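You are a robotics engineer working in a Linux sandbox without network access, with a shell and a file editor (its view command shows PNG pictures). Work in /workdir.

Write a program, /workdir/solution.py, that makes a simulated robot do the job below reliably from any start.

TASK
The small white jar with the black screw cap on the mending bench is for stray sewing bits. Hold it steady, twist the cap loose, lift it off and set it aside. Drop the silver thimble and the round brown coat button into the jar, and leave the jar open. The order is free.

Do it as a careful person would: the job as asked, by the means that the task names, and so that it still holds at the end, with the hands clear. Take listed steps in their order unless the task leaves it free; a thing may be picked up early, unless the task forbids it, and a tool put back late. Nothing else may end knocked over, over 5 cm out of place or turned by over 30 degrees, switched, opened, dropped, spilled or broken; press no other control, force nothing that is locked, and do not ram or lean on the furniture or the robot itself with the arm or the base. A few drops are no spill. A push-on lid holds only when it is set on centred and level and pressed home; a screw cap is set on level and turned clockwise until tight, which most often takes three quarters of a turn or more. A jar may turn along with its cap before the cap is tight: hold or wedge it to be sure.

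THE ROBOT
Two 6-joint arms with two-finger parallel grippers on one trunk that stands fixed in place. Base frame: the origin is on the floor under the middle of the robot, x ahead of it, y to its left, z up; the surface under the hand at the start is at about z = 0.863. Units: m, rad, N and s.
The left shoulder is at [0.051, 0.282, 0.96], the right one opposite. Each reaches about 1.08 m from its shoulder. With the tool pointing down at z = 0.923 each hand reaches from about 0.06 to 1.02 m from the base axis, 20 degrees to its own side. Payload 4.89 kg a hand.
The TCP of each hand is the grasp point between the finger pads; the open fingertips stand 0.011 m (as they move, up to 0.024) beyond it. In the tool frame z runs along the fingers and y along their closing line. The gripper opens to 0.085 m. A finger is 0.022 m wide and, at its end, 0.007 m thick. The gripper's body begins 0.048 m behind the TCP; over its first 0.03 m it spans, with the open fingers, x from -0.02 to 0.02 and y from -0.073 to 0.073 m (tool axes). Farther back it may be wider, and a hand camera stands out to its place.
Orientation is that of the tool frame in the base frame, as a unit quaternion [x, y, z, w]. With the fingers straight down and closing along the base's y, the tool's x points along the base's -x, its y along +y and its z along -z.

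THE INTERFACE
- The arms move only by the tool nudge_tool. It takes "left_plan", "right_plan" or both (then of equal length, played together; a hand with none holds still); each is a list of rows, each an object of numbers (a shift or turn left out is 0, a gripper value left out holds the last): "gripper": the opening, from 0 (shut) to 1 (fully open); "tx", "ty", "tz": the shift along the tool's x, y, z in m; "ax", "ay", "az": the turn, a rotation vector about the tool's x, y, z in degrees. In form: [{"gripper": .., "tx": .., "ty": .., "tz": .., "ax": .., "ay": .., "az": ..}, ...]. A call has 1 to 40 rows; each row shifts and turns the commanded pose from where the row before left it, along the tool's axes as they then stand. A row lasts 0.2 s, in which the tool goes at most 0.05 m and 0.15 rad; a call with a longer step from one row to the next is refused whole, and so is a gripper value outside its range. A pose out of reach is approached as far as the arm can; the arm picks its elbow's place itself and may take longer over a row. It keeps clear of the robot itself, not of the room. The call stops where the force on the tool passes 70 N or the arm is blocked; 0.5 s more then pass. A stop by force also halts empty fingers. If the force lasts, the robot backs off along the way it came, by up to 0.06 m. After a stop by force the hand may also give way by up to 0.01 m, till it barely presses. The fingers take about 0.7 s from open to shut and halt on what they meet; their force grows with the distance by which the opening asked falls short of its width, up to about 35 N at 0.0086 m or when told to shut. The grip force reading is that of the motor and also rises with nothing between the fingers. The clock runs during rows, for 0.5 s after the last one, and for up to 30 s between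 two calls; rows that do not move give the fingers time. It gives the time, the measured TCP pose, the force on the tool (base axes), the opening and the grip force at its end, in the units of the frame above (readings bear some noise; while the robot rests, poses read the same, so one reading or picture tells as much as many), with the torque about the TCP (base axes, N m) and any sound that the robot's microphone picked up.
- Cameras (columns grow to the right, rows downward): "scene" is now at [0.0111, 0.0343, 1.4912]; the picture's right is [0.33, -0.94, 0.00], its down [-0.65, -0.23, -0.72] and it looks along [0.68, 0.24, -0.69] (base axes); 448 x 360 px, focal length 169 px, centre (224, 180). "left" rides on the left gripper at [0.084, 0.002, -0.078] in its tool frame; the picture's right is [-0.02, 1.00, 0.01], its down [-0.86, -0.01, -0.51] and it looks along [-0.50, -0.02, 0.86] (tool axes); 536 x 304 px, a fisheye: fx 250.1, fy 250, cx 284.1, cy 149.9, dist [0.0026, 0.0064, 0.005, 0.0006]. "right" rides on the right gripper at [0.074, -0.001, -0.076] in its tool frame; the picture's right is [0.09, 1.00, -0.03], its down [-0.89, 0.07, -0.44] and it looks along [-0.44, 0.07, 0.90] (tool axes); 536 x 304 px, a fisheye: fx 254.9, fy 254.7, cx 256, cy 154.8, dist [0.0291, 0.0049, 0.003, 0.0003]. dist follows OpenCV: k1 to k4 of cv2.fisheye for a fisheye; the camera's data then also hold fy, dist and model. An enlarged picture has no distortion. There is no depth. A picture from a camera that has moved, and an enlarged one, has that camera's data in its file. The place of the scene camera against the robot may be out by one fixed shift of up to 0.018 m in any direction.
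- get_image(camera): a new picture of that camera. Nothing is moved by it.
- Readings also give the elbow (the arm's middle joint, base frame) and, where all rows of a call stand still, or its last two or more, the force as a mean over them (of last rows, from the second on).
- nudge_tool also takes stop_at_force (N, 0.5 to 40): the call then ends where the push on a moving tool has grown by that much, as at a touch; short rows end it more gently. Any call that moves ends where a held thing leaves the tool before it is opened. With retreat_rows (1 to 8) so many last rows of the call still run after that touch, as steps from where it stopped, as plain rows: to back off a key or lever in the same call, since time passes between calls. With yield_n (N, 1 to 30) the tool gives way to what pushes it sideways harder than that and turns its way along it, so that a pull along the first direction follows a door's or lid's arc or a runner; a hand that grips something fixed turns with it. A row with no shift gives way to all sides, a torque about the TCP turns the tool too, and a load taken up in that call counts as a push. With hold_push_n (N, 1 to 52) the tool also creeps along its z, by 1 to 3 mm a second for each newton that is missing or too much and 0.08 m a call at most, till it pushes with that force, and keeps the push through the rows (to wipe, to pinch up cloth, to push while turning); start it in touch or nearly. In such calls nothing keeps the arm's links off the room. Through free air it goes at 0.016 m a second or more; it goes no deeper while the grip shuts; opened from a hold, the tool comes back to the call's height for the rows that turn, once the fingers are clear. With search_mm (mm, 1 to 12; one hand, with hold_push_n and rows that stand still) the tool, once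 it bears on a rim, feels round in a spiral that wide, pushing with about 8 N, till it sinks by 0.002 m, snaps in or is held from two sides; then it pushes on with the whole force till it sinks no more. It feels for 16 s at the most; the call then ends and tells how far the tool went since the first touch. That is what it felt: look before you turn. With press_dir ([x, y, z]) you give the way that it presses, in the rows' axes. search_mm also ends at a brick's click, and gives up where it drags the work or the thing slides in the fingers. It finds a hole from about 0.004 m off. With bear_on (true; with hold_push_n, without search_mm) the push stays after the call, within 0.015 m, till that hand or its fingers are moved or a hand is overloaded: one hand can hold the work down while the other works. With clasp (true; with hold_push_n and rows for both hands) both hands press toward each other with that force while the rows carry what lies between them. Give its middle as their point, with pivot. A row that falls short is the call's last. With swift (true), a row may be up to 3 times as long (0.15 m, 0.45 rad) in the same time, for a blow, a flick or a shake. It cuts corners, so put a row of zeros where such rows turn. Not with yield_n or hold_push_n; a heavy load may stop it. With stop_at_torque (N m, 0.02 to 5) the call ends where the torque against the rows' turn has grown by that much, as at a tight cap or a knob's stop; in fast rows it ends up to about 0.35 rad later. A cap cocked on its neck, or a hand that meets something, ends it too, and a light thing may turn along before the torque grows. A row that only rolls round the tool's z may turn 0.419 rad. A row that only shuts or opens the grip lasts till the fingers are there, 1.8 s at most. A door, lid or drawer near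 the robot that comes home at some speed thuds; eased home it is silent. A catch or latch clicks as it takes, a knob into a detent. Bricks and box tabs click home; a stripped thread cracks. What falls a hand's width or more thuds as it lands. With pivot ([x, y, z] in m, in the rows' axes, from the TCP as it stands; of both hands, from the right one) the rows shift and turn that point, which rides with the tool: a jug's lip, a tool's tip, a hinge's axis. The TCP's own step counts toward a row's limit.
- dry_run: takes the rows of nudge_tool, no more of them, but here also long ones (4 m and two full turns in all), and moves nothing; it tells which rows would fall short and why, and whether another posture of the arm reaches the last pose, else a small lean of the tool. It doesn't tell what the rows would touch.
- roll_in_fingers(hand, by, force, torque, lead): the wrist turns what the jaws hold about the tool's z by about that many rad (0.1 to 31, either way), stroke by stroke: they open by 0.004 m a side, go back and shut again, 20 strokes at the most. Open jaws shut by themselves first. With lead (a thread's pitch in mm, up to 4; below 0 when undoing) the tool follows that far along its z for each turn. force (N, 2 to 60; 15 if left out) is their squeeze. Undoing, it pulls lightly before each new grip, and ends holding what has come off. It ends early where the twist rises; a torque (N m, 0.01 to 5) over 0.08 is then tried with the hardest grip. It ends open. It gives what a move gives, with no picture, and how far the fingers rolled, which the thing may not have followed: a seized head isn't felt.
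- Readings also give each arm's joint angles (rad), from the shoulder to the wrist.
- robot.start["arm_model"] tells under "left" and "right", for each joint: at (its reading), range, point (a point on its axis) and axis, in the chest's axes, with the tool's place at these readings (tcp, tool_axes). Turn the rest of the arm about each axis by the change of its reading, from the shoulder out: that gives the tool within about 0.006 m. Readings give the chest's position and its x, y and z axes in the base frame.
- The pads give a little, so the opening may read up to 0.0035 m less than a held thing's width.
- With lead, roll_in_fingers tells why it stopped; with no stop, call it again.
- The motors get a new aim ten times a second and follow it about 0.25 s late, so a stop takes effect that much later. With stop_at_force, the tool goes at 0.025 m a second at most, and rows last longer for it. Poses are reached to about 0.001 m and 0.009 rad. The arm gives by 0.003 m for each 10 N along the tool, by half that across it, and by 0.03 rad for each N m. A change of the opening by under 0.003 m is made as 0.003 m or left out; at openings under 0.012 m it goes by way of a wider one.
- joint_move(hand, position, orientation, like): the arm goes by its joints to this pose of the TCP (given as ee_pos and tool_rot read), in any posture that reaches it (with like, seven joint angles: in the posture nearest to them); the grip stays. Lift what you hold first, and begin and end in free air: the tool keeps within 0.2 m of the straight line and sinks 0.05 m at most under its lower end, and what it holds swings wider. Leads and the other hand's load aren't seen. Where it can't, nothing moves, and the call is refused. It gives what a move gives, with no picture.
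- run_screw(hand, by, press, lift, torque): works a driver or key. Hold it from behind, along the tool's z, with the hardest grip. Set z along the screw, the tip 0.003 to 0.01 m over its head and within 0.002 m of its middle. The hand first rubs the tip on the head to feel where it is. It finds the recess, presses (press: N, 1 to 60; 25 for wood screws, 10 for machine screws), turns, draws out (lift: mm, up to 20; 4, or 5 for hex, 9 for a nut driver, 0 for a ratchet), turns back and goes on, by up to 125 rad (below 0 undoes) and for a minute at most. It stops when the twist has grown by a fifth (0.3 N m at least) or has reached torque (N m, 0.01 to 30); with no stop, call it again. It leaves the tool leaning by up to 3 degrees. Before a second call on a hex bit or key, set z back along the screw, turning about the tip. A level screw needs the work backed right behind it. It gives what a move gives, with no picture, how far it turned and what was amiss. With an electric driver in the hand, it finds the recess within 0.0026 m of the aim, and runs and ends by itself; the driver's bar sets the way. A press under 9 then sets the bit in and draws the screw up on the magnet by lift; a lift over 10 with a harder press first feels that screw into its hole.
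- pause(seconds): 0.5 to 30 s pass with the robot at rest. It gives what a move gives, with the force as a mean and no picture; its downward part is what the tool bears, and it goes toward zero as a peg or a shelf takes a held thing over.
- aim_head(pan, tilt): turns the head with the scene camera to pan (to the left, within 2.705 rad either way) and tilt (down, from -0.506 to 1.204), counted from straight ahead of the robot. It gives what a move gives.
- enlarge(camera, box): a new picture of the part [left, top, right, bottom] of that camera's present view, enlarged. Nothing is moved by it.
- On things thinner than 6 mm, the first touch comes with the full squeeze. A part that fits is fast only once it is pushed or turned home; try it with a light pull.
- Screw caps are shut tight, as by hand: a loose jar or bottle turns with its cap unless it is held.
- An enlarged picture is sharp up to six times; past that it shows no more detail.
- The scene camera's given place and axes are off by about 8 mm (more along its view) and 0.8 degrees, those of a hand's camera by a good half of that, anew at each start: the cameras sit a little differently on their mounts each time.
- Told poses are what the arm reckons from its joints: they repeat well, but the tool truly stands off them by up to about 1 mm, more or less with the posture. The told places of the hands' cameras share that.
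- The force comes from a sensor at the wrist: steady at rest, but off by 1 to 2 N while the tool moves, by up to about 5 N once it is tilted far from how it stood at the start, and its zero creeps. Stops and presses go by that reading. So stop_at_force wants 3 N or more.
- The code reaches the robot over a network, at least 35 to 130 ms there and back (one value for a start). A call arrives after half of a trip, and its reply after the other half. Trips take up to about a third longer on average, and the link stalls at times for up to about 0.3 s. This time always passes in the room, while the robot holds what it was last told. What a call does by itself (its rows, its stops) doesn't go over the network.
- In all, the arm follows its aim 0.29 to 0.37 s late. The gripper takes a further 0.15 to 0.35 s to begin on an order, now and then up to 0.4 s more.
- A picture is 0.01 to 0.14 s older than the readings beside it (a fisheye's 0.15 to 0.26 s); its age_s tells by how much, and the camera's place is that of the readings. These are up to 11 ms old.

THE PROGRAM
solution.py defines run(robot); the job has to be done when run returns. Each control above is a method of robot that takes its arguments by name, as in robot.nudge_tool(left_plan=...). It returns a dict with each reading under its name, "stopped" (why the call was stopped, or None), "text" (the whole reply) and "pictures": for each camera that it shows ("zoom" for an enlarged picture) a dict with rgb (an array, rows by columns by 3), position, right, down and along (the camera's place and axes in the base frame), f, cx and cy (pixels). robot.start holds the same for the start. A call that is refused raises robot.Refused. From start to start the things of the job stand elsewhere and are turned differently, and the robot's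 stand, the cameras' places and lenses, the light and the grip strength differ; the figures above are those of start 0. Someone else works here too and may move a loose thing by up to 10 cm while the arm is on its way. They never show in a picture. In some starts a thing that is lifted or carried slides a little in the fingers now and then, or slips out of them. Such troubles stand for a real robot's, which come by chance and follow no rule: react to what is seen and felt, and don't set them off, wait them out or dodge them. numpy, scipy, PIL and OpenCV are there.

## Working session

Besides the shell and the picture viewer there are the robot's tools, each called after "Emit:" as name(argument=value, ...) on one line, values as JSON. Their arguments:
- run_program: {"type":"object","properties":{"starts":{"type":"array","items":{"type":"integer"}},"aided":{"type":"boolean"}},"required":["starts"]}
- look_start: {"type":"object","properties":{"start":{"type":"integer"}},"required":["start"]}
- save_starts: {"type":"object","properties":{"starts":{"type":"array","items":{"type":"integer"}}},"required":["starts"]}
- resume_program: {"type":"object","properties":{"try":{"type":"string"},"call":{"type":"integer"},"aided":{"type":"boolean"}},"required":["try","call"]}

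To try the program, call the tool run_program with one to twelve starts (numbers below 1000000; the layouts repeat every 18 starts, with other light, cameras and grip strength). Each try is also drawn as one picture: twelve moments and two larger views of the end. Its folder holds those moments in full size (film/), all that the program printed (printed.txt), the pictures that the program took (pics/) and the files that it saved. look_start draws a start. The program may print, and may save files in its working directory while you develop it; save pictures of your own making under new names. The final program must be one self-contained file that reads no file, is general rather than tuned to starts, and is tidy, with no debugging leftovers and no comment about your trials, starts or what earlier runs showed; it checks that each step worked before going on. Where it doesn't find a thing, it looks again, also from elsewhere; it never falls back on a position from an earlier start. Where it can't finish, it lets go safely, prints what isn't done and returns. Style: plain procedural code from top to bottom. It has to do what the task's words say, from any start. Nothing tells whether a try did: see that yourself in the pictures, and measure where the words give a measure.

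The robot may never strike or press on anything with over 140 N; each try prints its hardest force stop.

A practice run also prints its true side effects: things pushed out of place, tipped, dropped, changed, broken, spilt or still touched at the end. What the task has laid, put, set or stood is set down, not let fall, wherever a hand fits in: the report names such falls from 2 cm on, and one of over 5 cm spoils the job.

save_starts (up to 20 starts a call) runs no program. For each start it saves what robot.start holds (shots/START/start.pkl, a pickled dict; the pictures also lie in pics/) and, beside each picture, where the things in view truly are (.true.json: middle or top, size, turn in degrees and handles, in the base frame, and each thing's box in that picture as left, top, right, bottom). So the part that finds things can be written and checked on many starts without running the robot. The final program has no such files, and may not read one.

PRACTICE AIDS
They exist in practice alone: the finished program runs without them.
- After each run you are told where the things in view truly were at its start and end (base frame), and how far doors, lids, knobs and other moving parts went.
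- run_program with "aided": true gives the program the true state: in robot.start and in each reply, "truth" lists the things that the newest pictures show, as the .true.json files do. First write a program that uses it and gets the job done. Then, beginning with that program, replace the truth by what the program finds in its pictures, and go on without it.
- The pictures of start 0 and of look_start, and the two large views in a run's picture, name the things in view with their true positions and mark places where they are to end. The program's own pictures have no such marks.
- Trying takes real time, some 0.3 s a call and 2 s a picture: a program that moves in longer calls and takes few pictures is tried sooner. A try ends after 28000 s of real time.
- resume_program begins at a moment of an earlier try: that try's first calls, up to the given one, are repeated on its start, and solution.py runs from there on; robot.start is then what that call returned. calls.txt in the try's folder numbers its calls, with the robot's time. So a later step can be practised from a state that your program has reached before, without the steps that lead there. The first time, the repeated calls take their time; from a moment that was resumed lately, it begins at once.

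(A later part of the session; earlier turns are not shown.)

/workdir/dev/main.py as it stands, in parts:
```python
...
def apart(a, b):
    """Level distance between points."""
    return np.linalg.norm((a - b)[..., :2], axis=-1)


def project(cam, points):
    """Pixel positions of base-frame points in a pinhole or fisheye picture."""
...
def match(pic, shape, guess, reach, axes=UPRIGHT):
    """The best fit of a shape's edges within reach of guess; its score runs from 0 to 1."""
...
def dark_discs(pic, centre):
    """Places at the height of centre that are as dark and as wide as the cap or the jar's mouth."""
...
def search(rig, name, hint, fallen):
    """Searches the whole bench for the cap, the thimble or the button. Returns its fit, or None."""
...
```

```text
truly, at the start (base frame, m): odds jar middle [0.277, 0.038, 0.891], turned -178.0 degrees; thimble middle [0.372, -0.263, 0.864], turned -79.0 degrees; coat button middle [0.355, 0.365, 0.856], turned -130.0 degrees; heat press clamp lever middle [0.734, 0.439, 1.067], turned to 100.0 degrees (shut 0.0, open 100.0); presser foot lever middle [0.787, 0.283, 1.017], slid to 0.0002 (shut 0.0, open 0.015); thread spool middle [0.496, -0.099, 0.879], turned -177.0 degrees; heat press dial middle [0.633, 0.524, 0.885], turned to 0.0 degrees (shut 0.0, open 200.0); iron-on patch middle [0.564, 0.405, 0.855], turned 177.0 degrees; thread tension dial middle [0.735, 0.165, 1.089], turned to 90.0 degrees (shut 0.0, open 180.0); needle bar middle [0.77, 0.243, 0.983], slid to -0.0 (shut 0.0, open 0.014); bobbin winder middle [0.769, -0.037, 1.131], slid to 0.0 (shut 0.0, open 0.014); size tab middle [0.403, -0.081, 0.855], turned -136.0 degrees; empty bobbin middle [0.565, -0.105, 0.86], turned 130.0 degrees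; iron-on patch middle [0.499, 0.455, 0.855], turned 159.0 degrees; heat press lid middle [0.831, 0.605, 1.059], turned to 59.9 degrees (shut 0.0, open 62.0); thread spool middle [0.531, -0.217, 0.879], turned 145.0 degrees
truly, at the end (base frame, m): odds jar middle [0.276, 0.038, 0.891], turned -179.0 degrees; thimble middle [0.274, 0.041, 0.871], turned -84.0 degrees; coat button middle [0.276, 0.039, 0.86], turned -135.0 degrees; sewing tape measure middle [0.517, -0.291, 0.862], turned 50.0 degrees; thread spool middle [0.531, -0.217, 0.879], turned 145.0 degrees; iron-on patch middle [0.499, 0.455, 0.855], turned 159.0 degrees; odds jar cap middle [0.317, -0.086, 0.862], turned 75.0 degrees; lint roller middle [0.619, -0.391, 0.88], turned 172.0 degrees; size tab middle [0.403, -0.081, 0.855], turned -136.0 degrees; iron-on patch middle [0.564, 0.405, 0.855], turned 177.0 degrees; thread spool middle [0.496, -0.099, 0.879], turned -177.0 degrees; empty bobbin middle [0.591, -0.206, 0.86], turned -132.0 degrees; cocktail napkin middle [0.579, 0.195, 0.855], its own corners [[0.491, 0.289, 0.855], [0.485, 0.112, 0.855], [0.662, 0.104, 0.855], [0.668, 0.281, 0.855]], 100% lying open; empty bobbin middle [0.565, -0.105, 0.86], turned 130.0 degrees; coat button middle [0.436, 0.033, 0.856], turned -178.0 degrees; heat press clamp lever middle [0.734, 0.439, 1.067], turned to 100.0 degrees (shut 0.0, open 100.0)
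truly, parts that move: heat press clamp lever turns from 0 (shut) to 100 (open) degrees: 100 at the start, 100 to 100 on the way, 100 at the end; presser foot lever slides from 0 (shut) to 15 (open) mm: 0.2 at the start, 0.2 to 0.2 on the way, 0.2 at the end; heat press dial turns from 0 (shut) to 200 (open) degrees: 0 at the start, 0 to 0 on the way, 0 at the end; thread tension dial turns from 0 (shut) to 180 (open) degrees: 90 at the start, 90 to 90 on the way, 90 at the end; needle bar slides from 0 (shut) to 14 (open) mm: -0 at the start, -0 to -0 on the way, -0 at the end; bobbin winder slides from 0 (shut) to 14 (open) mm: 0 at the start, 0 to 0 on the way, 0 at the end; heat press lid turns from 0 (shut) to 62 (open) degrees: 59.9 at the start, 59.9 to 59.9 on the way, 59.9 at the end; sewing machine run switch turns from -10 (shut) to 10 (open) degrees: -10 at the start, -10 to -10 on the way, -10 at the end
Done: the thimble and the button are in the open jar.

start 112: the program ran to its end; ended at 53 s after 103 calls; force stops 0; side effects: none; picture: runs/020_start112/film.png
truly, at the start (base frame, m): odds jar middle [0.233, 0.037, 0.89], turned 165.0 degrees; thimble middle [0.344, -0.121, 0.863], turned -120.0 degrees; coat button middle [0.304, 0.064, 0.855], turned -53.0 degrees; bobbin winder middle [0.728, -0.068, 1.13], slid to 0.0 (shut 0.0, open 0.014); sewing machine handwheel middle [0.756, -0.147, 1.063], turned to 0.0 degrees (shut 0.0, open 360.0); sewing machine run switch middle [0.692, -0.08, 0.978], turned to -10.0 degrees (shut -10.0, open 10.0); thread tension dial middle [0.703, 0.135, 1.088], turned to 90.0 degrees (shut 0.0, open 180.0); thread spool middle [0.528, -0.147, 0.878], turned 135.0 degrees;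 empty bobbin middle [0.554, -0.22, 0.859], turned -152.0 degrees; bobbins drawer middle [0.872, -0.368, 1.221], slid to -0.0 (shut 0.0, open 0.11); thread spool middle [0.779, 0.011, 1.148], turned 179.0 degrees; label text dial middle [0.769, -0.329, 0.924], turned to 0.0 degrees (shut 0.0, open 180.0); sewing machine power switch middle [0.667, -0.102, 0.891], turned to -10.0 degrees (shut -10.0, open 10.0); empty bobbin middle [0.601, -0.142, 0.859], turned -130.0 degrees; tapes drawer middle [0.872, -0.368, 1.306], slid to 0.0 (shut 0.0, open 0.11); sewing tape measure middle [0.475, -0.349, 0.861], turned 95.0 degrees
truly, at the end (base frame, m): odds jar middle [0.233, 0.037, 0.89], turned 165.0 degrees; thimble middle [0.344, -0.121, 0.863], turned -120.0 degrees; coat button middle [0.304, 0.064, 0.855], turned -53.0 degrees; sewing tape measure middle [0.475, -0.349, 0.861], turned 95.0 degrees; iron-on patch middle [0.489, 0.401, 0.854], turned 142.0 degrees; lint roller middle [0.535, -0.467, 0.879], turned -174.0 degrees; heat press clamp lever middle [0.714, 0.408, 1.066], turned to 100.0 degrees (shut 0.0, open 100.0); empty bobbin middle [0.554, -0.22, 0.859], turned -152.0 degrees; thread spool middle [0.528, -0.147, 0.878], turned 135.0 degrees; thread spool middle [0.454, -0.109, 0.878], turned 142.0 degrees; iron-on patch middle [0.599, 0.368, 0.854], turned -156.0 degrees; cocktail napkin middle [0.549, 0.172, 0.854], its own corners [[0.465, 0.27, 0.854], [0.45, 0.093, 0.854], [0.627, 0.078, 0.854], [0.642, 0.254, 0.854]], 100% lying open; heat press dial middle [0.617, 0.498, 0.884], turned to 0.0 degrees (shut 0.0, open 200.0); shuttle cover middle [0.673, 0.213, 0.894], turned to -0.0 degrees (shut 0.0, open 80.0); presser foot lever middle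 [0.76, 0.251, 1.017], slid to 0.0002 (shut 0.0, open 0.015); empty bobbin middle [0.601, -0.142, 0.859], turned -130.0 degrees
truly, parts that move: bobbin winder slides from 0 (shut) to 14 (open) mm: 0 at the start, 0 to 0 on the way, 0 at the end; sewing machine handwheel turns from 0 (shut) to 360 (open) degrees: 0 at the start, 0 to 0 on the way, 0 at the end; sewing machine run switch turns from -10 (shut) to 10 (open) degrees: -10 at the start, -10 to -10 on the way, -10 at the end; thread tension dial turns from 0 (shut) to 180 (open) degrees: 90 at the start, 90 to 90 on the way, 90 at the end; bobbins drawer slides from 0 (shut) to 110 (open) mm: -0 at the start, -0 to -0 on the way, -0 at the end; label text dial turns from 0 (shut) to 180 (open) degrees: 0 at the start, 0 to 0 on the way, 0 at the end; sewing machine power switch turns from -10 (shut) to 10 (open) degrees: -10 at the start, -10 to -10 on the way, -10 at the end; tapes drawer slides from 0 (shut) to 110 (open) mm: 0 at the start, 0 to 0 on the way, 0 at the end
Stopped: the jar isn't to be seen standing on the bench
Not done: the jar isn't open; the cap isn't set aside; the brown button isn't seen in the jar; the thimble isn't seen in the jar

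start 113: the program ran to its end; ended at 222 s after 172 calls; force stops 0; side effects: none; picture: runs/020_start113/film.png
truly, at the start (base frame, m): odds jar middle [0.614, -0.111, 0.892], turned 175.0 degrees; thimble middle [0.7, -0.251, 0.866], turned 135.0 degrees; coat button middle [0.464, 0.232, 0.857], turned 142.0 degrees; odds jar cap middle [0.614, -0.111, 0.925], turned 175.0 degrees; cocktail napkin middle [0.808, 0.077, 0.856], its own corners [[0.713, 0.163, 0.856], [0.721, -0.013, 0.856], [0.898, -0.006, 0.857], [0.89, 0.171, 0.857]], 100% lying open; iron-on patch middle [0.8, 0.283, 0.857], turned 153.0 degrees; iron-on patch middle [0.76, 0.347, 0.857], turned 165.0 degrees; coat button middle [0.771, -0.086, 0.857], turned -173.0 degrees
truly, at the end (base frame, m): odds jar middle [0.614, -0.11, 0.892], turned 175.0 degrees; thimble middle [0.626, -0.095, 0.868], turned -116.0 degrees; coat button middle [0.617, -0.111, 0.861], turned 154.0 degrees; iron-on patch middle [0.76, 0.347, 0.857], turned 165.0 degrees; odds jar cap middle [0.588, -0.238, 0.863], turned 65.0 degrees; thread spool middle [0.801, -0.32, 0.881], turned -118.0 degrees; iron-on patch middle [0.8, 0.283, 0.857], turned 153.0 degrees; heat press clamp lever middle [0.942, 0.333, 1.069], turned to 100.0 degrees (shut 0.0, open 100.0); denim offcut middle [0.744, 0.472, 0.857], its own corners [[0.665, 0.535, 0.857], [0.682, 0.399, 0.858], [0.818, 0.411, 0.857], [0.802, 0.547, 0.858]], 100% lying open; heat press dial middle [0.835, 0.41, 0.887], turned to 0.0 degrees (shut 0.0, open 200.0); lint roller middle [0.869, -0.55, 0.881], turned 147.0 degrees; thread spool middle [0.796, -0.217, 0.881], turned 154.0 degrees; size tab middle [0.749, -0.183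, 0.856], turned -138.0 degrees; sewing tape measure middle [0.888, -0.435, 0.863], turned -99.0 degrees; empty bobbin middle [0.899, -0.295, 0.862], turned 175.0 degrees; heat press switch middle [0.819, 0.579, 0.887], turned to -10.0 degrees (shut -10.0, open 10.0)
truly, parts that move: heat press clamp lever turns from 0 (shut) to 100 (open) degrees: 100 at the start, 100 to 100 on the way, 100 at the end; heat press dial turns from 0 (shut) to 200 (open) degrees: 0 at the start, 0 to 0 on the way, 0 at the end; heat press switch turns from -10 (shut) to 10 (open) degrees: -10 at the start, -10 to -10 on the way, -10 at the end; presser foot lever slides from 0 (shut) to 15 (open) mm: 0.2 at the start, 0.2 to 0.2 on the way, 0.2 at the end; shuttle cover turns from 0 (shut) to 80 (open) degrees: -0 at the start, -0 to -0 on the way, -0 at the end; stitch count dial turns from 0 (shut) to 90 (open) degrees: 0 at the start, 0 to 0 on the way, 0 at the end; sewing machine run switch turns from -10 (shut) to 10 (open) degrees: -10 at the start, -10 to -10 on the way, -10 at the end; sewing machine power switch turns from -10 (shut) to 10 (open) degrees: -10 at the start, -10 to -10 on the way, -10 at the end
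Done: the thimble and the button are in the open jar.

start 114: the program ran to its end; ended at 239 s after 190 calls; force stops 0; side effects: none; picture: runs/020_start114/film.png
truly, at the start (base frame, m): odds jar middle [0.373, -0.112, 0.905], turned 168.0 degrees; thimble middle [0.449, -0.123, 0.878], turned 0.0 degrees; coat button middle [0.454, 0.116, 0.87], turned -4.0 degrees; thread spool middle [0.559, -0.366, 0.893], turned 174.0 degrees; sewing tape measure middle [0.594, -0.464, 0.876], turned 2.0 degrees; bobbin winder middle [0.828, -0.258, 1.146], slid to 0.0 (shut 0.0, open 0.014); sewing machine handwheel middle [0.851, -0.338, 1.078], turned to 0.0 degrees (shut 0.0, open 360.0); empty bobbin middle [0.646, -0.416, 0.874], turned 128.0 degrees; thread spool middle [0.53, -0.282, 0.893], turned 146.0 degrees; empty bobbin middle [0.695, -0.337, 0.874], turned 148.0 degrees; odds jar cap middle [0.373, -0.112, 0.937], turned 168.0 degrees; lint roller middle [0.692, -0.63, 0.894], turned 156.0 degrees; sewing machine power switch middle [0.765, -0.287, 0.906], turned to -10.0 degrees (shut -10.0, open 10.0); label text dial middle [0.85, -0.521, 0.939], turned to 0.0 degrees (shut 0.0, open 180.0); label print button middle [0.83, -0.589, 0.932], slid to -0.0 (shut 0.0, open 0.003); thread spool middle [0.884, -0.182, 1.163], turned 175.0 degrees
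truly, at the end (base frame, m): odds jar middle [0.373, -0.112, 0.905], turned 168.0 degrees; thimble middle [0.372, -0.111, 0.885], turned 8.0 degrees; coat button middle [0.372, -0.111, 0.874], turned 0.0 degrees; odds jar cap middle [0.372, -0.242, 0.876], turned 57.0 degrees; thread spool middle [0.559, -0.366, 0.893], turned 174.0 degrees; thread spool middle [0.53, -0.282, 0.893], turned 146.0 degrees; sewing tape measure middle [0.594, -0.464, 0.876], turned 2.0 degrees; size tab middle [0.473, -0.18, 0.869], turned -151.0 degrees; empty bobbin middle [0.646, -0.416, 0.874], turned 128.0 degrees; coat button middle [0.531, -0.152, 0.87], turned 175.0 degrees; denim offcut middle [0.681, 0.394, 0.87], its own corners [[0.617, 0.472, 0.87], [0.606, 0.335, 0.871], [0.742, 0.32, 0.869], [0.753, 0.456, 0.871]], 100% lying open; empty bobbin middle [0.695, -0.337, 0.874], turned 148.0 degrees; iron-on patch middle [0.698, 0.268, 0.869], turned 145.0 degrees; lint roller middle [0.692, -0.63, 0.894], turned 156.0 degrees; iron-on patch middle [0.692, 0.2, 0.869], turned -130.0 degrees
truly, parts that move: bobbin winder slides from 0 (shut) to 14 (open) mm: 0 at the start, 0 to 0 on the way, 0 at the end; sewing machine handwheel turns from 0 (shut) to 360 (open) degrees: 0 at the start, 0 to 0 on the way, 0 at the end; sewing machine power switch turns from -10 (shut) to 10 (open) degrees: -10 at the start, -10 to -10 on the way, -10 at the end; label text dial turns from 0 (shut) to 180 (open) degrees: 0 at the start, 0 to 0 on the way, 0 at the end; label print button slides from 0 (shut) to 3 (open) mm: -0 at the start, -0 to -0 on the way, -0 at the end; heat press dial turns from 0 (shut) to 200 (open) degrees: 0 at the start, 0 to 0 on the way, 0 at the end;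 sewing machine run switch turns from -10 (shut) to 10 (open) degrees: -10 at the start, -10 to -10 on the way, -10 at the end; stitch count dial turns from 0 (shut) to 90 (open) degrees: 0 at the start, 0 to 0 on the way, 0 at the end
Done: the thimble and the button are in the open jar.

start 115: the program ran to its end; ended at 249 s after 184 calls; force stops 0; side effects: none; picture: runs/020_start115/film.png
truly, at the start (base frame, m): odds jar middle [0.387, -0.043, 0.904], turned 172.0 degrees; thimble middle [0.46, -0.266, 0.877], turned 132.0 degrees; coat button middle [0.417, 0.138, 0.869], turned -130.0 degrees; thread spool middle [0.515, -0.291, 0.893], turned 167.0 degrees; thread spool middle [0.504, -0.202, 0.893], turned -147.0 degrees; empty bobbin middle [0.632, -0.291, 0.874], turned 129.0 degrees; empty bobbin middle [0.575, -0.178, 0.874], turned 171.0 degrees; sewing tape measure middle [0.595, -0.414, 0.875], turned -82.0 degrees; odds jar cap middle [0.387, -0.043, 0.937], turned 172.0 degrees; size tab middle [0.541, -0.143, 0.868], turned -111.0 degrees; bobbin winder middle [0.766, -0.12, 1.145], slid to 0.0 (shut 0.0, open 0.014); sewing machine handwheel middle [0.796, -0.197, 1.078], turned to 0.0 degrees (shut 0.0, open 360.0); sewing machine run switch middle [0.73, -0.132, 0.993], turned to -10.0 degrees (shut -10.0, open 10.0); lint roller middle [0.569, -0.521, 0.894], turned -173.0 degrees; sewing machine power switch middle [0.706, -0.155, 0.906], turned to -10.0 degrees (shut -10.0, open 10.0); thread tension dial middle [0.736, 0.083, 1.103], turned to 90.0 degrees (shut 0.0, open 180.0)
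truly, at the end (base frame, m): odds jar middle [0.384, -0.046, 0.904], turned 176.0 degrees; thimble middle [0.392, -0.029, 0.88], turned -73.0 degrees; coat button middle [0.397, -0.048, 0.873], turned 0.0 degrees; thread spool middle [0.515, -0.291, 0.893], turned 167.0 degrees; thread spool middle [0.504, -0.202, 0.893], turned -147.0 degrees; odds jar cap middle [0.387, -0.173, 0.875], turned 63.0 degrees; iron-on patch middle [0.559, 0.311, 0.869], turned 151.0 degrees; lint roller middle [0.569, -0.521, 0.894], turned -173.0 degrees; sewing tape measure middle [0.595, -0.414, 0.875], turned -82.0 degrees; heat press clamp lever middle [0.74, 0.357, 1.081], turned to 100.0 degrees (shut 0.0, open 100.0); iron-on patch middle [0.599, 0.412, 0.869], turned 137.0 degrees; empty bobbin middle [0.632, -0.291, 0.874], turned 129.0 degrees; heat press dial middle [0.64, 0.444, 0.899], turned to 0.0 degrees (shut 0.0, open 200.0); size tab middle [0.541, -0.143, 0.868], turned -111.0 degrees; denim offcut middle [0.556, 0.515, 0.87], its own corners [[0.485, 0.586, 0.869], [0.487, 0.449, 0.87], [0.624, 0.447, 0.869], [0.622, 0.584, 0.87]], 100% lying open; cocktail napkin middle [0.58, 0.116, 0.868], its own corners [[0.494, 0.211, 0.868], [0.484, 0.035, 0.868], [0.661, 0.024, 0.869], [0.671, 0.2, 0.869]], 100% lying open
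truly, parts that move: bobbin winder slides from 0 (shut) to 14 (open) mm: 0 at the start, 0 to 0 on the way, 0 at the end; sewing machine handwheel turns from 0 (shut) to 360 (open) degrees: 0 at the start, 0 to 0 on the way, 0 at the end; sewing machine run switch turns from -10 (shut) to 10 (open) degrees: -10 at the start, -10 to -10 on the way, -10 at the end; sewing machine power switch turns from -10 (shut) to 10 (open) degrees: -10 at the start, -10 to -10 on the way, -10 at the end; thread tension dial turns from 0 (shut) to 180 (open) degrees: 90 at the start, 90 to 90 on the way, 90 at the end; heat press clamp lever turns from 0 (shut) to 100 (open) degrees: 100 at the start, 100 to 100 on the way, 100 at the end; heat press dial turns from 0 (shut) to 200 (open) degrees: 0 at the start, 0 to 0 on the way, 0 at the end; stitch count dial turns from 0 (shut) to 90 (open) degrees: 0 at the start, 0 to 0 on the way, 0 at the end
Done: the thimble and the button are in the open jar.

start 116: the program ran to its end; ended at 221 s after 156 calls; force stops 0; side effects: none; picture: runs/020_start116/film.png
truly, at the start (base frame, m): odds jar middle [0.393, -0.001, 0.896], turned -171.0 degrees; thimble middle [0.327, -0.191, 0.87], turned -131.0 degrees; coat button middle [0.305, -0.037, 0.861], turned 19.0 degrees; thread tension dial middle [0.728, 0.153, 1.095], turned to 90.0 degrees (shut 0.0, open 180.0); odds jar cap middle [0.393, -0.001, 0.929], turned -171.0 degrees; lint roller middle [0.635, -0.386, 0.886], turned 133.0 degrees; sewing tape measure middle [0.49, -0.335, 0.867], turned -85.0 degrees; bobbins drawer middle [0.916, -0.343, 1.228], slid to 0.0 (shut 0.0, open 0.11); label print button middle [0.798, -0.378, 0.923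], slid to -0.0 (shut 0.0, open 0.003); bobbin winder middle [0.761, -0.049, 1.137], slid to 0.0 (shut 0.0, open 0.014); thimbles drawer middle [0.92, -0.498, 1.228], slid to 0.0 (shut 0.0, open 0.11); cocktail napkin middle [0.572, 0.184, 0.861], its own corners [[0.485, 0.278, 0.861], [0.477, 0.101, 0.861], [0.654, 0.092, 0.861], [0.662, 0.269, 0.861]], 100% lying open; coat button middle [0.549, 0.025, 0.861], turned -179.0 degrees; label text dial middle [0.812, -0.308, 0.93], turned to 0.0 degrees (shut 0.0, open 180.0); thread spool middle [0.808, 0.032, 1.155], turned -179.0 degrees; folded glasses middle [0.62, -0.589, 0.881], turned -35.0 degrees
truly, at the end (base frame, m): odds jar middle [0.393, -0.001, 0.896], turned -172.0 degrees; thimble middle [0.411, 0.004, 0.872], turned 7.0 degrees; coat button middle [0.389, 0.0, 0.865], turned 20.0 degrees; sewing tape measure middle [0.49, -0.335, 0.867], turned -85.0 degrees; thread spool middle [0.489, -0.17, 0.885], turned -178.0 degrees; iron-on patch middle [0.533, 0.399, 0.861], turned -179.0 degrees; odds jar cap middle [0.398, -0.132, 0.867], turned 78.0 degrees; lint roller middle [0.635, -0.386, 0.886], turned 133.0 degrees; thread spool middle [0.502, -0.119, 0.885], turned -133.0 degrees; empty bobbin middle [0.581, -0.203, 0.866], turned -168.0 degrees; iron-on patch middle [0.593, 0.409, 0.861], turned -167.0 degrees; cocktail napkin middle [0.572, 0.184, 0.861], its own corners [[0.485, 0.278, 0.861], [0.477, 0.101, 0.861], [0.654, 0.092, 0.861], [0.662, 0.269, 0.861]], 100% lying open; heat press clamp lever middle [0.728, 0.426, 1.073], turned to 100.0 degrees (shut 0.0, open 100.0); thread tension dial middle [0.728, 0.153, 1.095], turned to 90.0 degrees (shut 0.0, open 180.0); empty bobbin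 middle [0.635, -0.186, 0.866], turned -123.0 degrees; heat press dial middle [0.628, 0.513, 0.891], turned to 0.0 degrees (shut 0.0, open 200.0)
truly, parts that move: thread tension dial turns from 0 (shut) to 180 (open) degrees: 90 at the start, 90 to 90 on the way, 90 at the end; bobbins drawer slides from 0 (shut) to 110 (open) mm: 0 at the start, 0 to 0 on the way, 0 at the end; label print button slides from 0 (shut) to 3 (open) mm: -0 at the start, -0 to -0 on the way, -0 at the end; bobbin winder slides from 0 (shut) to 14 (open) mm: 0 at the start, 0 to 0 on the way, 0 at the end; thimbles drawer slides from 0 (shut) to 110 (open) mm: 0 at the start, 0 to 0 on the way, 0 at the end; label text dial turns from 0 (shut) to 180 (open) degrees: 0 at the start, 0 to 0 on the way, 0 at the end; tapes drawer slides from 0 (shut) to 110 (open) mm: 0 at the start, 0 to 0 on the way, 0 at the end; heat press clamp lever turns from 0 (shut) to 100 (open) degrees: 100 at the start, 100 to 100 on the way, 100 at the end
Done: the thimble and the button are in the open jar.

start 117: the program ran to its end; ended at 225 s after 160 calls; force stops 0; side effects: none; picture: runs/020_start117/film.png
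truly, at the start (base frame, m): odds jar middle [0.364, 0.016, 0.904], turned -174.0 degrees; thimble middle [0.447, -0.209, 0.877], turned -28.0 degrees; coat button middle [0.3, 0.296, 0.869], turned -26.0 degrees; thread tension dial middle [0.751, 0.173, 1.103], turned to 90.0 degrees (shut 0.0, open 180.0); odds jar cap middle [0.364, 0.016, 0.937], turned -174.0 degrees; heat press clamp lever middle [0.742, 0.447, 1.081], turned to 100.0 degrees (shut 0.0, open 100.0); thread spool middle [0.583, -0.091, 0.893], turned -154.0 degrees; thread spool middle [0.551, -0.203, 0.893], turned -168.0 degrees; presser foot lever middle [0.8, 0.293, 1.031], slid to 0.0002 (shut 0.0, open 0.015); cocktail napkin middle [0.594, 0.199, 0.869], its own corners [[0.503, 0.29, 0.869], [0.502, 0.113, 0.869], [0.68, 0.11, 0.869], [0.681, 0.287, 0.869]], 100% lying open; size tab middle [0.537, -0.074, 0.869], turned -69.0 degrees; shuttle cover middle [0.715, 0.248, 0.908], turned to -0.0 degrees (shut 0.0, open 80.0); sewing machine run switch middle [0.756, -0.042, 0.993], turned to -10.0 degrees (shut -10.0, open 10.0); coat button middle [0.536, 0.037, 0.869], turned -177.0 degrees; sewing machine handwheel middle [0.825, -0.104, 1.078], turned to 0.0 degrees (shut 0.0, open 360.0); iron-on patch middle [0.65, 0.403, 0.869], turned 172.0 degrees
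truly, at the end (base frame, m): odds jar middle [0.364, 0.016, 0.904], turned -174.0 degrees; thimble middle [0.378, 0.033, 0.882], turned -28.0 degrees; coat button middle [0.367, 0.026, 0.873], turned -29.0 degrees; odds jar cap middle [0.364, -0.117, 0.875], turned 75.0 degrees; thread spool middle [0.551, -0.203, 0.893], turned -168.0 degrees; lint roller middle [0.612, -0.447, 0.894], turned 152.0 degrees; sewing tape measure middle [0.614, -0.279, 0.875], turned -165.0 degrees; cocktail napkin middle [0.594, 0.199, 0.869], its own corners [[0.503, 0.29, 0.869], [0.502, 0.113, 0.869], [0.68, 0.11, 0.869], [0.681, 0.287, 0.869]], 100% lying open; iron-on patch middle [0.564, 0.497, 0.869], turned -167.0 degrees; thread spool middle [0.583, -0.091, 0.893], turned -154.0 degrees; heat press clamp lever middle [0.742, 0.447, 1.081], turned to 100.0 degrees (shut 0.0, open 100.0); iron-on patch middle [0.65, 0.403, 0.869], turned 172.0 degrees; size tab middle [0.537, -0.074, 0.869], turned -69.0 degrees; empty bobbin middle [0.648, -0.202, 0.874], turned 165.0 degrees; thread tension dial middle [0.751, 0.173, 1.103], turned to 90.0 degrees (shut 0.0, open 180.0); folded glasses middle [0.593, -0.577, 0.889], turned -125.0 degrees
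truly, parts that move: thread tension dial turns from 0 (shut) to 180 (open) degrees: 90 at the start, 90 to 90 on the way, 90 at the end; heat press clamp lever turns from 0 (shut) to 100 (open) degrees: 100 at the start, 100 to 100 on the way, 100 at the end; presser foot lever slides from 0 (shut) to 15 (open) mm: 0.2 at the start, 0.2 to 0.2 on the way, 0.2 at the end; shuttle cover turns from 0 (shut) to 80 (open) degrees: -0 at the start, -0 to -0 on the way, -0 at the end; sewing machine run switch turns from -10 (shut) to 10 (open) degrees: -10 at the start, -10 to -10 on the way, -10 at the end; sewing machine handwheel turns from 0 (shut) to 360 (open) degrees: 0 at the start, 0 to 0 on the way, 0 at the end; bobbin winder slides from 0 (shut) to 14 (open) mm: 0 at the start, 0 to 0 on the way, 0 at the end; stitch count dial turns from 0 (shut) to 90 (open) degrees: 0 at the start, 0 to 0 on the way, 0 at the end
Done: the thimble and the button are in the open jar.

start 118: the program ran to its end; ended at 227 s after 154 calls; force stops 0; side effects: none; picture: runs/020_start118/film.png
truly, at the start (base frame, m): odds jar middle [0.597, -0.014, 0.887], turned 163.0 degrees; thimble middle [0.665, -0.074, 0.86], turned 166.0 degrees; coat button middle [0.51, 0.066, 0.852], turned -21.0 degrees; thread spool middle [0.643, -0.134, 0.875], turned 161.0 degrees; odds jar cap middle [0.597, -0.014, 0.919], turned 163.0 degrees; thread spool middle [0.717, -0.171, 0.875], turned 145.0 degrees; empty bobbin middle [0.758, -0.237, 0.856], turned -138.0 degrees; cocktail napkin middle [0.738, 0.168, 0.851], its own corners [[0.65, 0.262, 0.851], [0.643, 0.086, 0.851], [0.82, 0.077, 0.851], [0.828, 0.254, 0.851]], 100% lying open; lint roller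 middle [0.737, -0.484, 0.876], turned -176.0 degrees
truly, at the end (base frame, m): odds jar middle [0.599, -0.015, 0.887], turned 164.0 degrees; thimble middle [0.612, -0.007, 0.862], turned 154.0 degrees; coat button middle [0.591, -0.032, 0.856], turned -46.0 degrees; heat press clamp lever middle [0.894, 0.411, 1.063], turned to 100.0 degrees (shut 0.0, open 100.0); thread spool middle [0.717, -0.171, 0.875], turned 145.0 degrees; thread spool middle [0.643, -0.134, 0.875], turned 161.0 degrees; lint roller middle [0.737, -0.484, 0.876], turned -176.0 degrees; iron-on patch middle [0.692, 0.454, 0.851], turned -141.0 degrees; empty bobbin middle [0.758, -0.237, 0.856], turned -138.0 degrees; sewing tape measure middle [0.78, -0.327, 0.858], turned -125.0 degrees; odds jar cap middle [0.538, -0.128, 0.858], turned 54.0 degrees; iron-on patch middle [0.748, 0.442, 0.851], turned -142.0 degrees; cocktail napkin middle [0.738, 0.168, 0.851], its own corners [[0.65, 0.262, 0.851], [0.643, 0.086, 0.851], [0.82, 0.077, 0.851], [0.828, 0.254, 0.851]], 100% lying open; thread tension dial middle [0.894, 0.137, 1.085], turned to 90.0 degrees (shut 0.0, open 180.0); empty bobbin middle [0.796, -0.195, 0.856], turned -131.0 degrees; heat press dial middle [0.794, 0.497, 0.881], turned to 0.0 degrees (shut 0.0, open 200.0)
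truly, parts that move: heat press clamp lever turns from 0 (shut) to 100 (open) degrees: 100 at the start, 100 to 100 on the way, 100 at the end; heat press dial turns from 0 (shut) to 200 (open) degrees: 0 at the start, 0 to 0 on the way, 0 at the end; shuttle cover turns from 0 (shut) to 80 (open) degrees: -0 at the start, -0 to -0 on the way, -0 at the end; presser foot lever slides from 0 (shut) to 15 (open) mm: 0.2 at the start, 0.2 to 0.2 on the way, 0.2 at the end; stitch count dial turns from 0 (shut) to 90 (open) degrees: 0 at the start, 0 to 0 on the way, 0 at the end; sewing machine run switch turns from -10 (shut) to 10 (open) degrees: -10 at the start, -10 to -10 on the way, -10 at the end; sewing machine power switch turns from -10 (shut) to 10 (open) degrees: -10 at the start, -10 to -10 on the way, -10 at the end; bobbin winder slides from 0 (shut) to 14 (open) mm: 0 at the start, 0 to 0 on the way, 0 at the end
Done: the thimble and the button are in the open jar.

start 119: the program ran to its end; ended at 232 s after 149 calls; force stops 0; side effects: none; picture: runs/020_start119/film.png
truly, at the start (base frame, m): odds jar middle [0.399, -0.039, 0.903], turned -172.0 degrees; thimble middle [0.569, -0.109, 0.877], turned -144.0 degrees; coat button middle [0.384, 0.023, 0.868], turned -24.0 degrees; thread tension dial middle [0.745, 0.106, 1.102], turned to 90.0 degrees (shut 0.0, open 180.0); bobbin winder middle [0.755, -0.098, 1.144], slid to 0.0 (shut 0.0, open 0.014); heat press clamp lever middle [0.775, 0.378, 1.08], turned to 100.0 degrees (shut 0.0, open 100.0); sewing machine handwheel middle [0.777, -0.179, 1.077], turned to 0.0 degrees (shut 0.0, open 360.0); presser foot lever middle [0.81, 0.217, 1.03], slid to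 0.0002 (shut 0.0, open 0.015); needle bar middle [0.788, 0.18, 0.995], slid to -0.0 (shut 0.0, open 0.014); thread spool middle [0.488, -0.271, 0.892], turned 147.0 degrees; cocktail napkin middle [0.593, 0.154, 0.867], its own corners [[0.516, 0.258, 0.867], [0.49, 0.083, 0.867], [0.665, 0.054, 0.868], [0.692, 0.229, 0.868]], 100% lying open; shuttle cover middle [0.72, 0.186, 0.907], turned to -0.0 degrees (shut 0.0, open 80.0); iron-on patch middle [0.605, 0.345, 0.868], turned -161.0 degrees; sewing machine run switch middle [0.718, -0.107, 0.992], turned to -10.0 degrees (shut -10.0, open 10.0); sewing tape measure middle [0.551, -0.299, 0.874], turned -117.0 degrees; thread spool middle [0.469, -0.134, 0.892], turned 163.0 degrees
truly, at the end (base frame, m): odds jar middle [0.4, -0.04, 0.903], turned -172.0 degrees; thimble middle [0.39, -0.048, 0.882], turned 96.0 degrees; coat button middle [0.394, -0.042, 0.872], turned 31.0 degrees; thread spool middle [0.488, -0.271, 0.892], turned 147.0 degrees; lint roller middle [0.529, -0.474, 0.892], turned 152.0 degrees; sewing tape measure middle [0.551, -0.299, 0.874], turned -117.0 degrees; odds jar cap middle [0.373, -0.166, 0.874], turned 78.0 degrees; thread spool middle [0.469, -0.134, 0.892], turned 163.0 degrees; iron-on patch middle [0.605, 0.345, 0.868], turned -161.0 degrees; empty bobbin middle [0.571, -0.198, 0.873], turned -141.0 degrees; folded glasses middle [0.471, -0.592, 0.887], turned -74.0 degrees; cocktail napkin middle [0.593, 0.154, 0.867], its own corners [[0.516, 0.258, 0.867], [0.49, 0.083, 0.867], [0.665, 0.054, 0.868], [0.692, 0.229, 0.868]], 100% lying open; empty bobbin middle [0.609, -0.171, 0.873], turned 153.0 degrees; heat press clamp lever middle [0.775, 0.378, 1.08], turned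 to 100.0 degrees (shut 0.0, open 100.0); iron-on patch middle [0.667, 0.372, 0.868], turned -174.0 degrees; heat press dial middle [0.685, 0.475, 0.898], turned to 0.0 degrees (shut 0.0, open 200.0)
truly, parts that move: thread tension dial turns from 0 (shut) to 180 (open) degrees: 90 at the start, 90 to 90 on the way, 90 at the end; bobbin winder slides from 0 (shut) to 14 (open) mm: 0 at the start, 0 to 0 on the way, 0 at the end; heat press clamp lever turns from 0 (shut) to 100 (open) degrees: 100 at the start, 100 to 100 on the way, 100 at the end; sewing machine handwheel turns from 0 (shut) to 360 (open) degrees: 0 at the start, 0 to 0 on the way, 0 at the end; presser foot lever slides from 0 (shut) to 15 (open) mm: 0.2 at the start, 0.2 to 0.2 on the way, 0.2 at the end; needle bar slides from 0 (shut) to 14 (open) mm: -0 at the start, -0 to -0 on the way, -0 at the end; shuttle cover turns from 0 (shut) to 80 (open) degrees: -0 at the start, -0 to -0 on the way, -0 at the end; sewing machine run switch turns from -10 (shut) to 10 (open) degrees: -10 at the start, -10 to -10 on the way, -10 at the end
Done: the thimble and the button are in the open jar.
```

```bash
cd /workdir; cut -c1-150 runs/020_start112/calls.txt | head -110; ls runs/020_start112/pics | head -50
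```

```text
1 1.2 s aim_head
2 2.3 s pause
3 2.5 s get_image
4 4.6 s nudge_tool
5 6.8 s nudge_tool
6 6.9 s get_image
7 7.0 s enlarge
8 7.4 s enlarge
9 7.7 s enlarge
10 8.1 s enlarge
11 8.4 s enlarge
12 8.7 s enlarge
13 9.0 s enlarge
14 9.4 s enlarge
15 9.7 s enlarge
16 10.0 s enlarge
17 10.3 s enlarge
18 10.7 s enlarge
19 11.0 s enlarge
20 11.3 s enlarge
21 11.7 s enlarge
22 12.0 s get_image
23 12.1 s enlarge
24 12.4 s enlarge
25 12.8 s enlarge
26 13.1 s get_image
27 13.2 s enlarge
28 13.6 s enlarge
29 13.9 s enlarge
30 14.2 s enlarge
31 14.5 s enlarge
32 14.9 s enlarge
33 15.2 s enlarge
34 15.5 s enlarge
35 17.7 s nudge_tool
36 17.8 s get_image
37 18.0 s enlarge
38 18.3 s enlarge
39 18.6 s enlarge
40 19.0 s enlarge
41 19.3 s enlarge
42 19.6 s enlarge
43 19.9 s enlarge
44 20.3 s enlarge
45 20.6 s enlarge
46 23.2 s nudge_tool
47 23.3 s get_image
48 23.5 s enlarge
49 23.8 s enlarge
50 24.1 s enlarge
51 24.4 s enlarge
52 24.8 s enlarge
53 25.1 s enlarge
54 25.4 s enlarge
55 25.8 s enlarge
56 26.1 s enlarge
57 26.5 s enlarge
58 28.9 s nudge_tool
59 29.0 s get_image
60 29.1 s enlarge
61 29.4 s enlarge
62 29.8 s enlarge
63 30.1 s enlarge
64 30.4 s enlarge
65 30.7 s enlarge
66 31.0 s enlarge
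67 31.4 s enlarge
68 34.3 s nudge_tool
69 36.3 s nudge_tool
70 36.4 s get_image
71 36.5 s enlarge
72 36.9 s enlarge
73 37.2 s enlarge
74 37.5 s enlarge
75 37.8 s enlarge
76 38.2 s enlarge
77 38.5 s enlarge
78 38.9 s enlarge
79 39.2 s enlarge
80 39.5 s enlarge
81 42.1 s nudge_tool
82 42.2 s get_image
83 42.4 s enlarge
84 42.7 s enlarge
85 43.0 s enlarge
86 43.3 s enlarge
87 43.6 s enlarge
88 43.9 s enlarge
89 44.2 s enlarge
90 44.5 s enlarge
91 44.8 s enlarge
92 45.1 s enlarge
93 47.5 s nudge_tool
94 47.6 s get_image
95 47.8 s enlarge
96 48.1 s enlarge
97 48.4 s enlarge
98 48.7 s enlarge
99 49.0 s enlarge
100 49.4 s enlarge
101 49.7 s enlarge
102 50.0 s enlarge
103 52.9 s nudge_tool
000_left.json
000_left.png
000_right.json
000_right.png
000_scene.json
000_scene.png
003_scene.json
003_scene.png
006_scene.json
006_scene.png
007_zoom.json
007_zoom.png
008_zoom.json
008_zoom.png
009_zoom.json
009_zoom.png
010_zoom.json
010_zoom.png
011_zoom.json
011_zoom.png
012_zoom.json
012_zoom.png
013_zoom.json
013_zoom.png
014_zoom.json
014_zoom.png
015_zoom.json
015_zoom.png
016_zoom.json
016_zoom.png
017_zoom.json
017_zoom.png
018_zoom.json
018_zoom.png
019_zoom.json
019_zoom.png
020_zoom.json
020_zoom.png
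021_zoom.json
021_zoom.png
022_right.json
022_right.png
024_zoom.json
024_zoom.png
025_zoom.json
025_zoom.png
026_zoom.json
026_zoom.png
027_left.json
027_left.png
```

View /workdir/runs/020_start112/film.png

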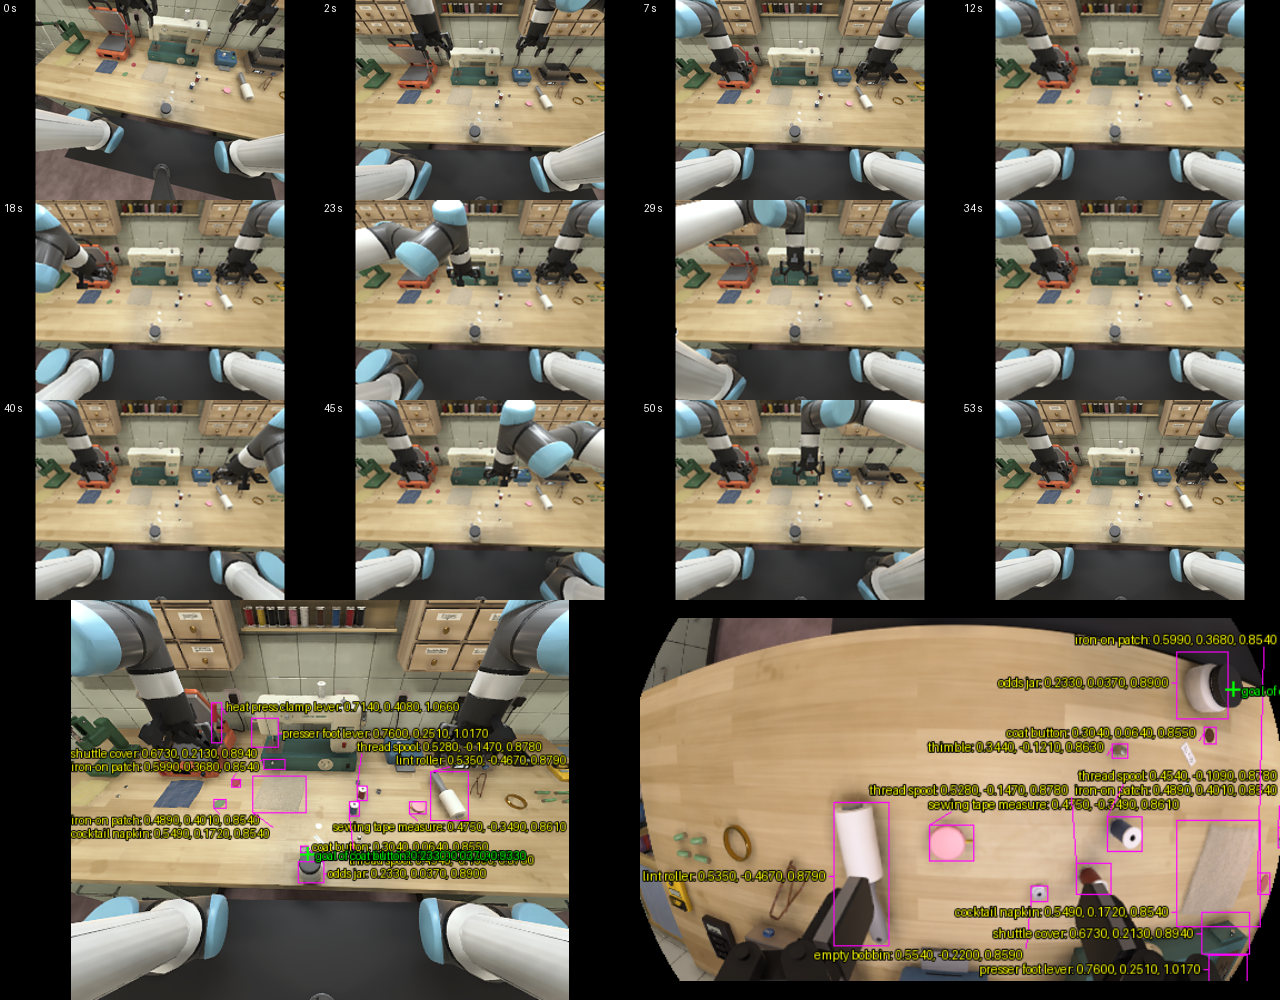

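```bash
cd /workdir; cat runs/020_start112/pics/006_scene.json; echo; cat > dev/u1.py <<'EOF'
import sys,json,glob,os
sys.path.insert(0,'/workdir/dev')
import numpy as np, cv2
from PIL import Image
import main as M
np.set_printoptions(precision=3,suppress=True)
def load(p):
    j=json.load(open(p[:-4]+'.json'))
    d={k:(np.array(v) if isinstance(v,list) else v) for k,v in j.items()}
    d['rgb']=np.array(Image.open(p).convert('RGB'))
    return d
if __name__=="__main__":
    D='/workdir/runs/020_start112/pics/'
    jar=np.array([0.233,0.037,0.863])
    ims=[]
    for p in sorted(glob.glob(D+'*.png')):
        pic=load(p)
        if 'zoom' not in p:
            tops=M.dark_discs(pic,np.array([0.5,0,0.863+M.RIM_HEIGHT]))
            d=[float(M.apart(t,jar)) for t in tops]
            print(os.path.basename(p),len(tops),'rank',int(np.argmin(d)) if d else None,min(d) if d else None)
        else:
            uv=M.project(pic,jar+[0,0,0.05]); h,w=pic['rgb'].shape[:2]
            if 0.2*w<uv[0]<0.8*w and 0.2*h<uv[1]<0.8*h:
                print('   ',os.path.basename(p),[ (s,round(M.match(pic,s,jar,0.035)['score'],2)) for s in ('shut jar','open jar')])
                ims.append(cv2.resize(pic['rgb'],(320,320)))
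    if ims: Image.fromarray(np.hstack(ims[:5])).save('/workdir/dev/m1.png')
EOF
python dev/u1.py
```

```text
{"position": [0.0071, 0.0, 1.4777], "right": [0.0003, -1.0, 0.0], "down": [-0.784, -0.0002, -0.6208], "along": [0.6208, 0.0002, -0.784], "f": 183.5, "cx": 224.0, "cy": 180.0, "age_s": 0.079}
000_left.png 12 rank 3 0.22063997824510426
000_right.png 8 rank 7 0.2789587783167973
000_scene.png 15 rank 3 0.02469817807045654
003_scene.png 15 rank 3 0.010295630140987073
006_scene.png 18 rank 14 0.02469817807045654
022_right.png 2 rank 0 0.270129598526337
027_left.png 7 rank 2 0.20260799589354833
038_left.png 8 rank 3 0.1894465623863365
050_left.png 9 rank 4 0.20711832367031183
    057_zoom.png [('shut jar', 0.76), ('open jar', 0.4)]
063_left.png 7 rank 6 0.21817882573705463
075_right.png 9 rank 0 0.2578565492672234
088_right.png 9 rank 4 0.22036787424667875
    092_zoom.png [('shut jar', 0.84), ('open jar', 0.42)]
101_right.png 7 rank 5 0.3193900436770071
```

```bash
cd /workdir; python - <<'EOF'
from PIL import Image
import numpy as np, cv2
D='runs/020_start112/pics/'
a=np.array(Image.open(D+'006_scene.png').convert('RGB'))
c=cv2.resize(a[190:280,165:265],(500,450),interpolation=cv2.INTER_CUBIC)
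b=[cv2.resize(np.array(Image.open(D+n+'.png').convert('RGB')),(396,225)) for n in ('050_left','088_right','027_left','038_left')]
Image.fromarray(np.hstack([c,np.vstack(b[:2]),np.vstack(b[2:])])).save('dev/m2.png')
EOF
ls shots | wc -l; ls shots | tr '\n' ' '; ls shots/0 shots/0/pics; du -sh runs; df -h . | tail -1
```

```text
38
0 1 10 11 12 13 14 15 16 17 18 19 2 20 21 22 23 24 25 26 27 28 29 3 30 31 32 33 34 35 36 37 4 5 6 7 8 9 shots/0:
pics
start.pkl

shots/0/pics:
000_left.json
000_left.png
000_left.true.json
000_right.json
000_right.png
000_right.true.json
000_scene.json
000_scene.png
000_scene.true.json
6.5G	runs
/dev/vda        252G  8.3G   73G  11% /
```

View /workdir/dev/m2.png

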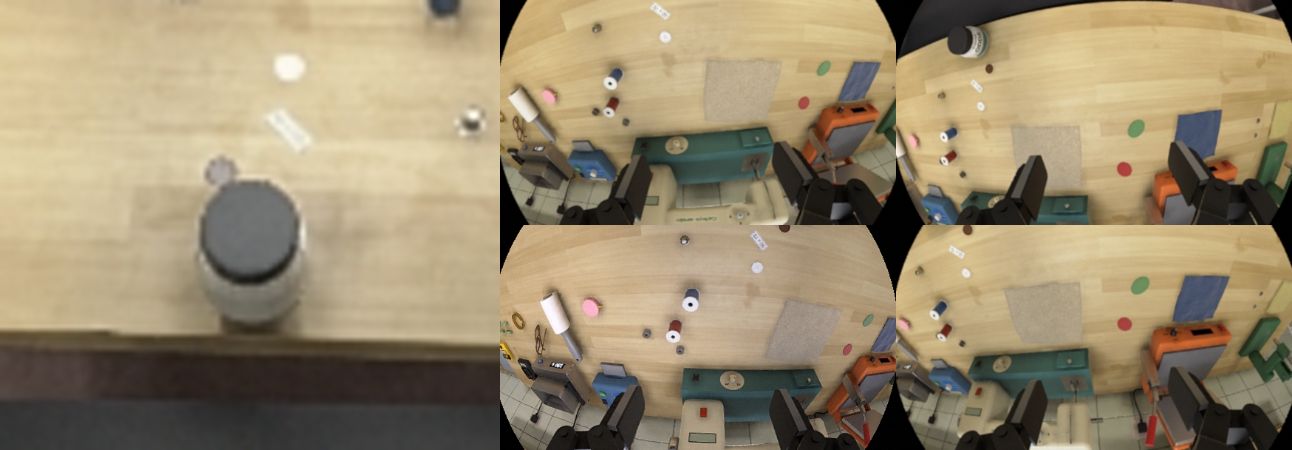

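```bash
cd /workdir; head -c 700 shots/4/pics/000_scene.true.json; echo; ls runs | wc -l; ls runs/020_start112; cat > dev/u2.py <<'EOF'
import sys,json,glob,os,re,pickle
sys.path.insert(0,'/workdir/dev')
from u1 import *
J={}
for s in range(38):
    for f in glob.glob(f'/workdir/shots/{s}/pics/*.true.json'):
        t=json.load(open(f))
        t=t if isinstance(t,list) else t.get('things',t)
        for o in t:
            if o['name']=='odds jar': J[s]=np.array(o['centre'])
print(len(J))
S=[]
for d in sorted(glob.glob('/workdir/runs/*_start*')):
    s=int(re.search(r'start(\d+)',d).group(1))
    ps=sorted(glob.glob(d+'/pics/0*_scene.png'))
    ps=[p for p in ps if 3<int(os.path.basename(p)[:3])<9]
    if not ps: continue
    j=J.get(s,J.get(s%18))
    if j is None or any(x[1]==s for x in S): continue
    S.append((ps[-1],s,j))
pickle.dump((J,S),open('/workdir/dev/jarset.pkl','wb'))
for p,s,j in S:
    tops=M.dark_discs(load(p),np.array([0.5,0,0.863+M.RIM_HEIGHT]))
    d=[float(M.apart(t,j)) for t in tops]
    print(s,len(tops),int(np.argmin(d)),round(min(d),3),end=' | ')
EOF
python dev/u2.py
```

```text
{"time_s": 0.0, "things": [{"name": "odds jar", "centre": [0.233, 0.037, 0.89], "size": [0.072, 0.072, 0.073], "yaw": 165.0, "tilt": 0, "foot_top_z": [0.853, 0.926], "box": [235, 176, 257, 196]}, {"name": "thimble", "centre": [0.344, -0.121, 0.863], "size": [0.018, 0.018, 0.018], "yaw": -120.0, "tilt": 0, "foot_top_z": [0.853, 0.872]}, {"name": "coat button", "centre": [0.304, 0.064, 0.855], "size": [0.024, 0.023, 0.003], "yaw": -53.0, "tilt": 0, "foot_top_z": [0.853, 0.856]}, {"name": "thread tension dial", "centre": [0.703, 0.135, 1.088], "handles": [[0.701, 0.135, 1.088]], "moves": "turns", "axis": [1.0, -0.01, 0.0], "pivot": [0.71, 0.135, 1.088], "now": 90.0, "shut_open":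 [0.0, 180.0]}, 
73
calls.txt
film
film.png
pics
printed.txt
solution.py
38
36 13 0 0.026 | 37 12 0 0.014 | 38 15 0 0.014 | 39 15 1 0.005 | 40 16 0 0.011 | 41 12 1 0.02 | 42 16 0 0.011 | 44 16 1 0.017 | 46 18 0 0.021 | 47 19 2 0.023 | 50 9 0 0.016 | 52 19 0 0.009 | 9 16 0 0.004 | 0 12 0 0.002 | 1 15 0 0.012 | 2 9 0 0.021 | 3 19 0 0.011 | 4 18 4 0.022 | 5 22 0 0.015 | 6 12 1 0.021 | 7 16 0 0.029 | 8 18 1 0.018 | 10 14 0 0.01 | 11 16 0 0.024 | 12 8 0 0.013 | 13 13 0 0.002 | 14 11 4 0.021 | 15 15 0 0.025 | 16 13 0 0.021 | 17 11 0 0.004 | 19 11 0 0.012 | 20 16 0 0.022 | 21 17 0 0.023 | 23 17 0 0.02 | 25 11 0 0.011 | 26 21 0 0.011 | 24 12 0 0.026 | 27 12 0 0.004 | 54 14 0 0.019 | 55 17 0 0.016 | 57 21 2 0.004 | 62 22 0 0.007 | 63 13 0 0.02 | 66 12 0 0.019 | 108 14 0 0.005 | 109 14 0 0.023 | 110 13 0 0.029 | 111 16 0 0.013 | 112 18 14 0.025 | 113 13 0 0.007 | 114 12 2 0.008 | 115 12 0 0.017 | 116 16 0 0.023 | 117 14 0 0.03 | 118 15 0 0.045 | 119 17 0 0.01 | 
```

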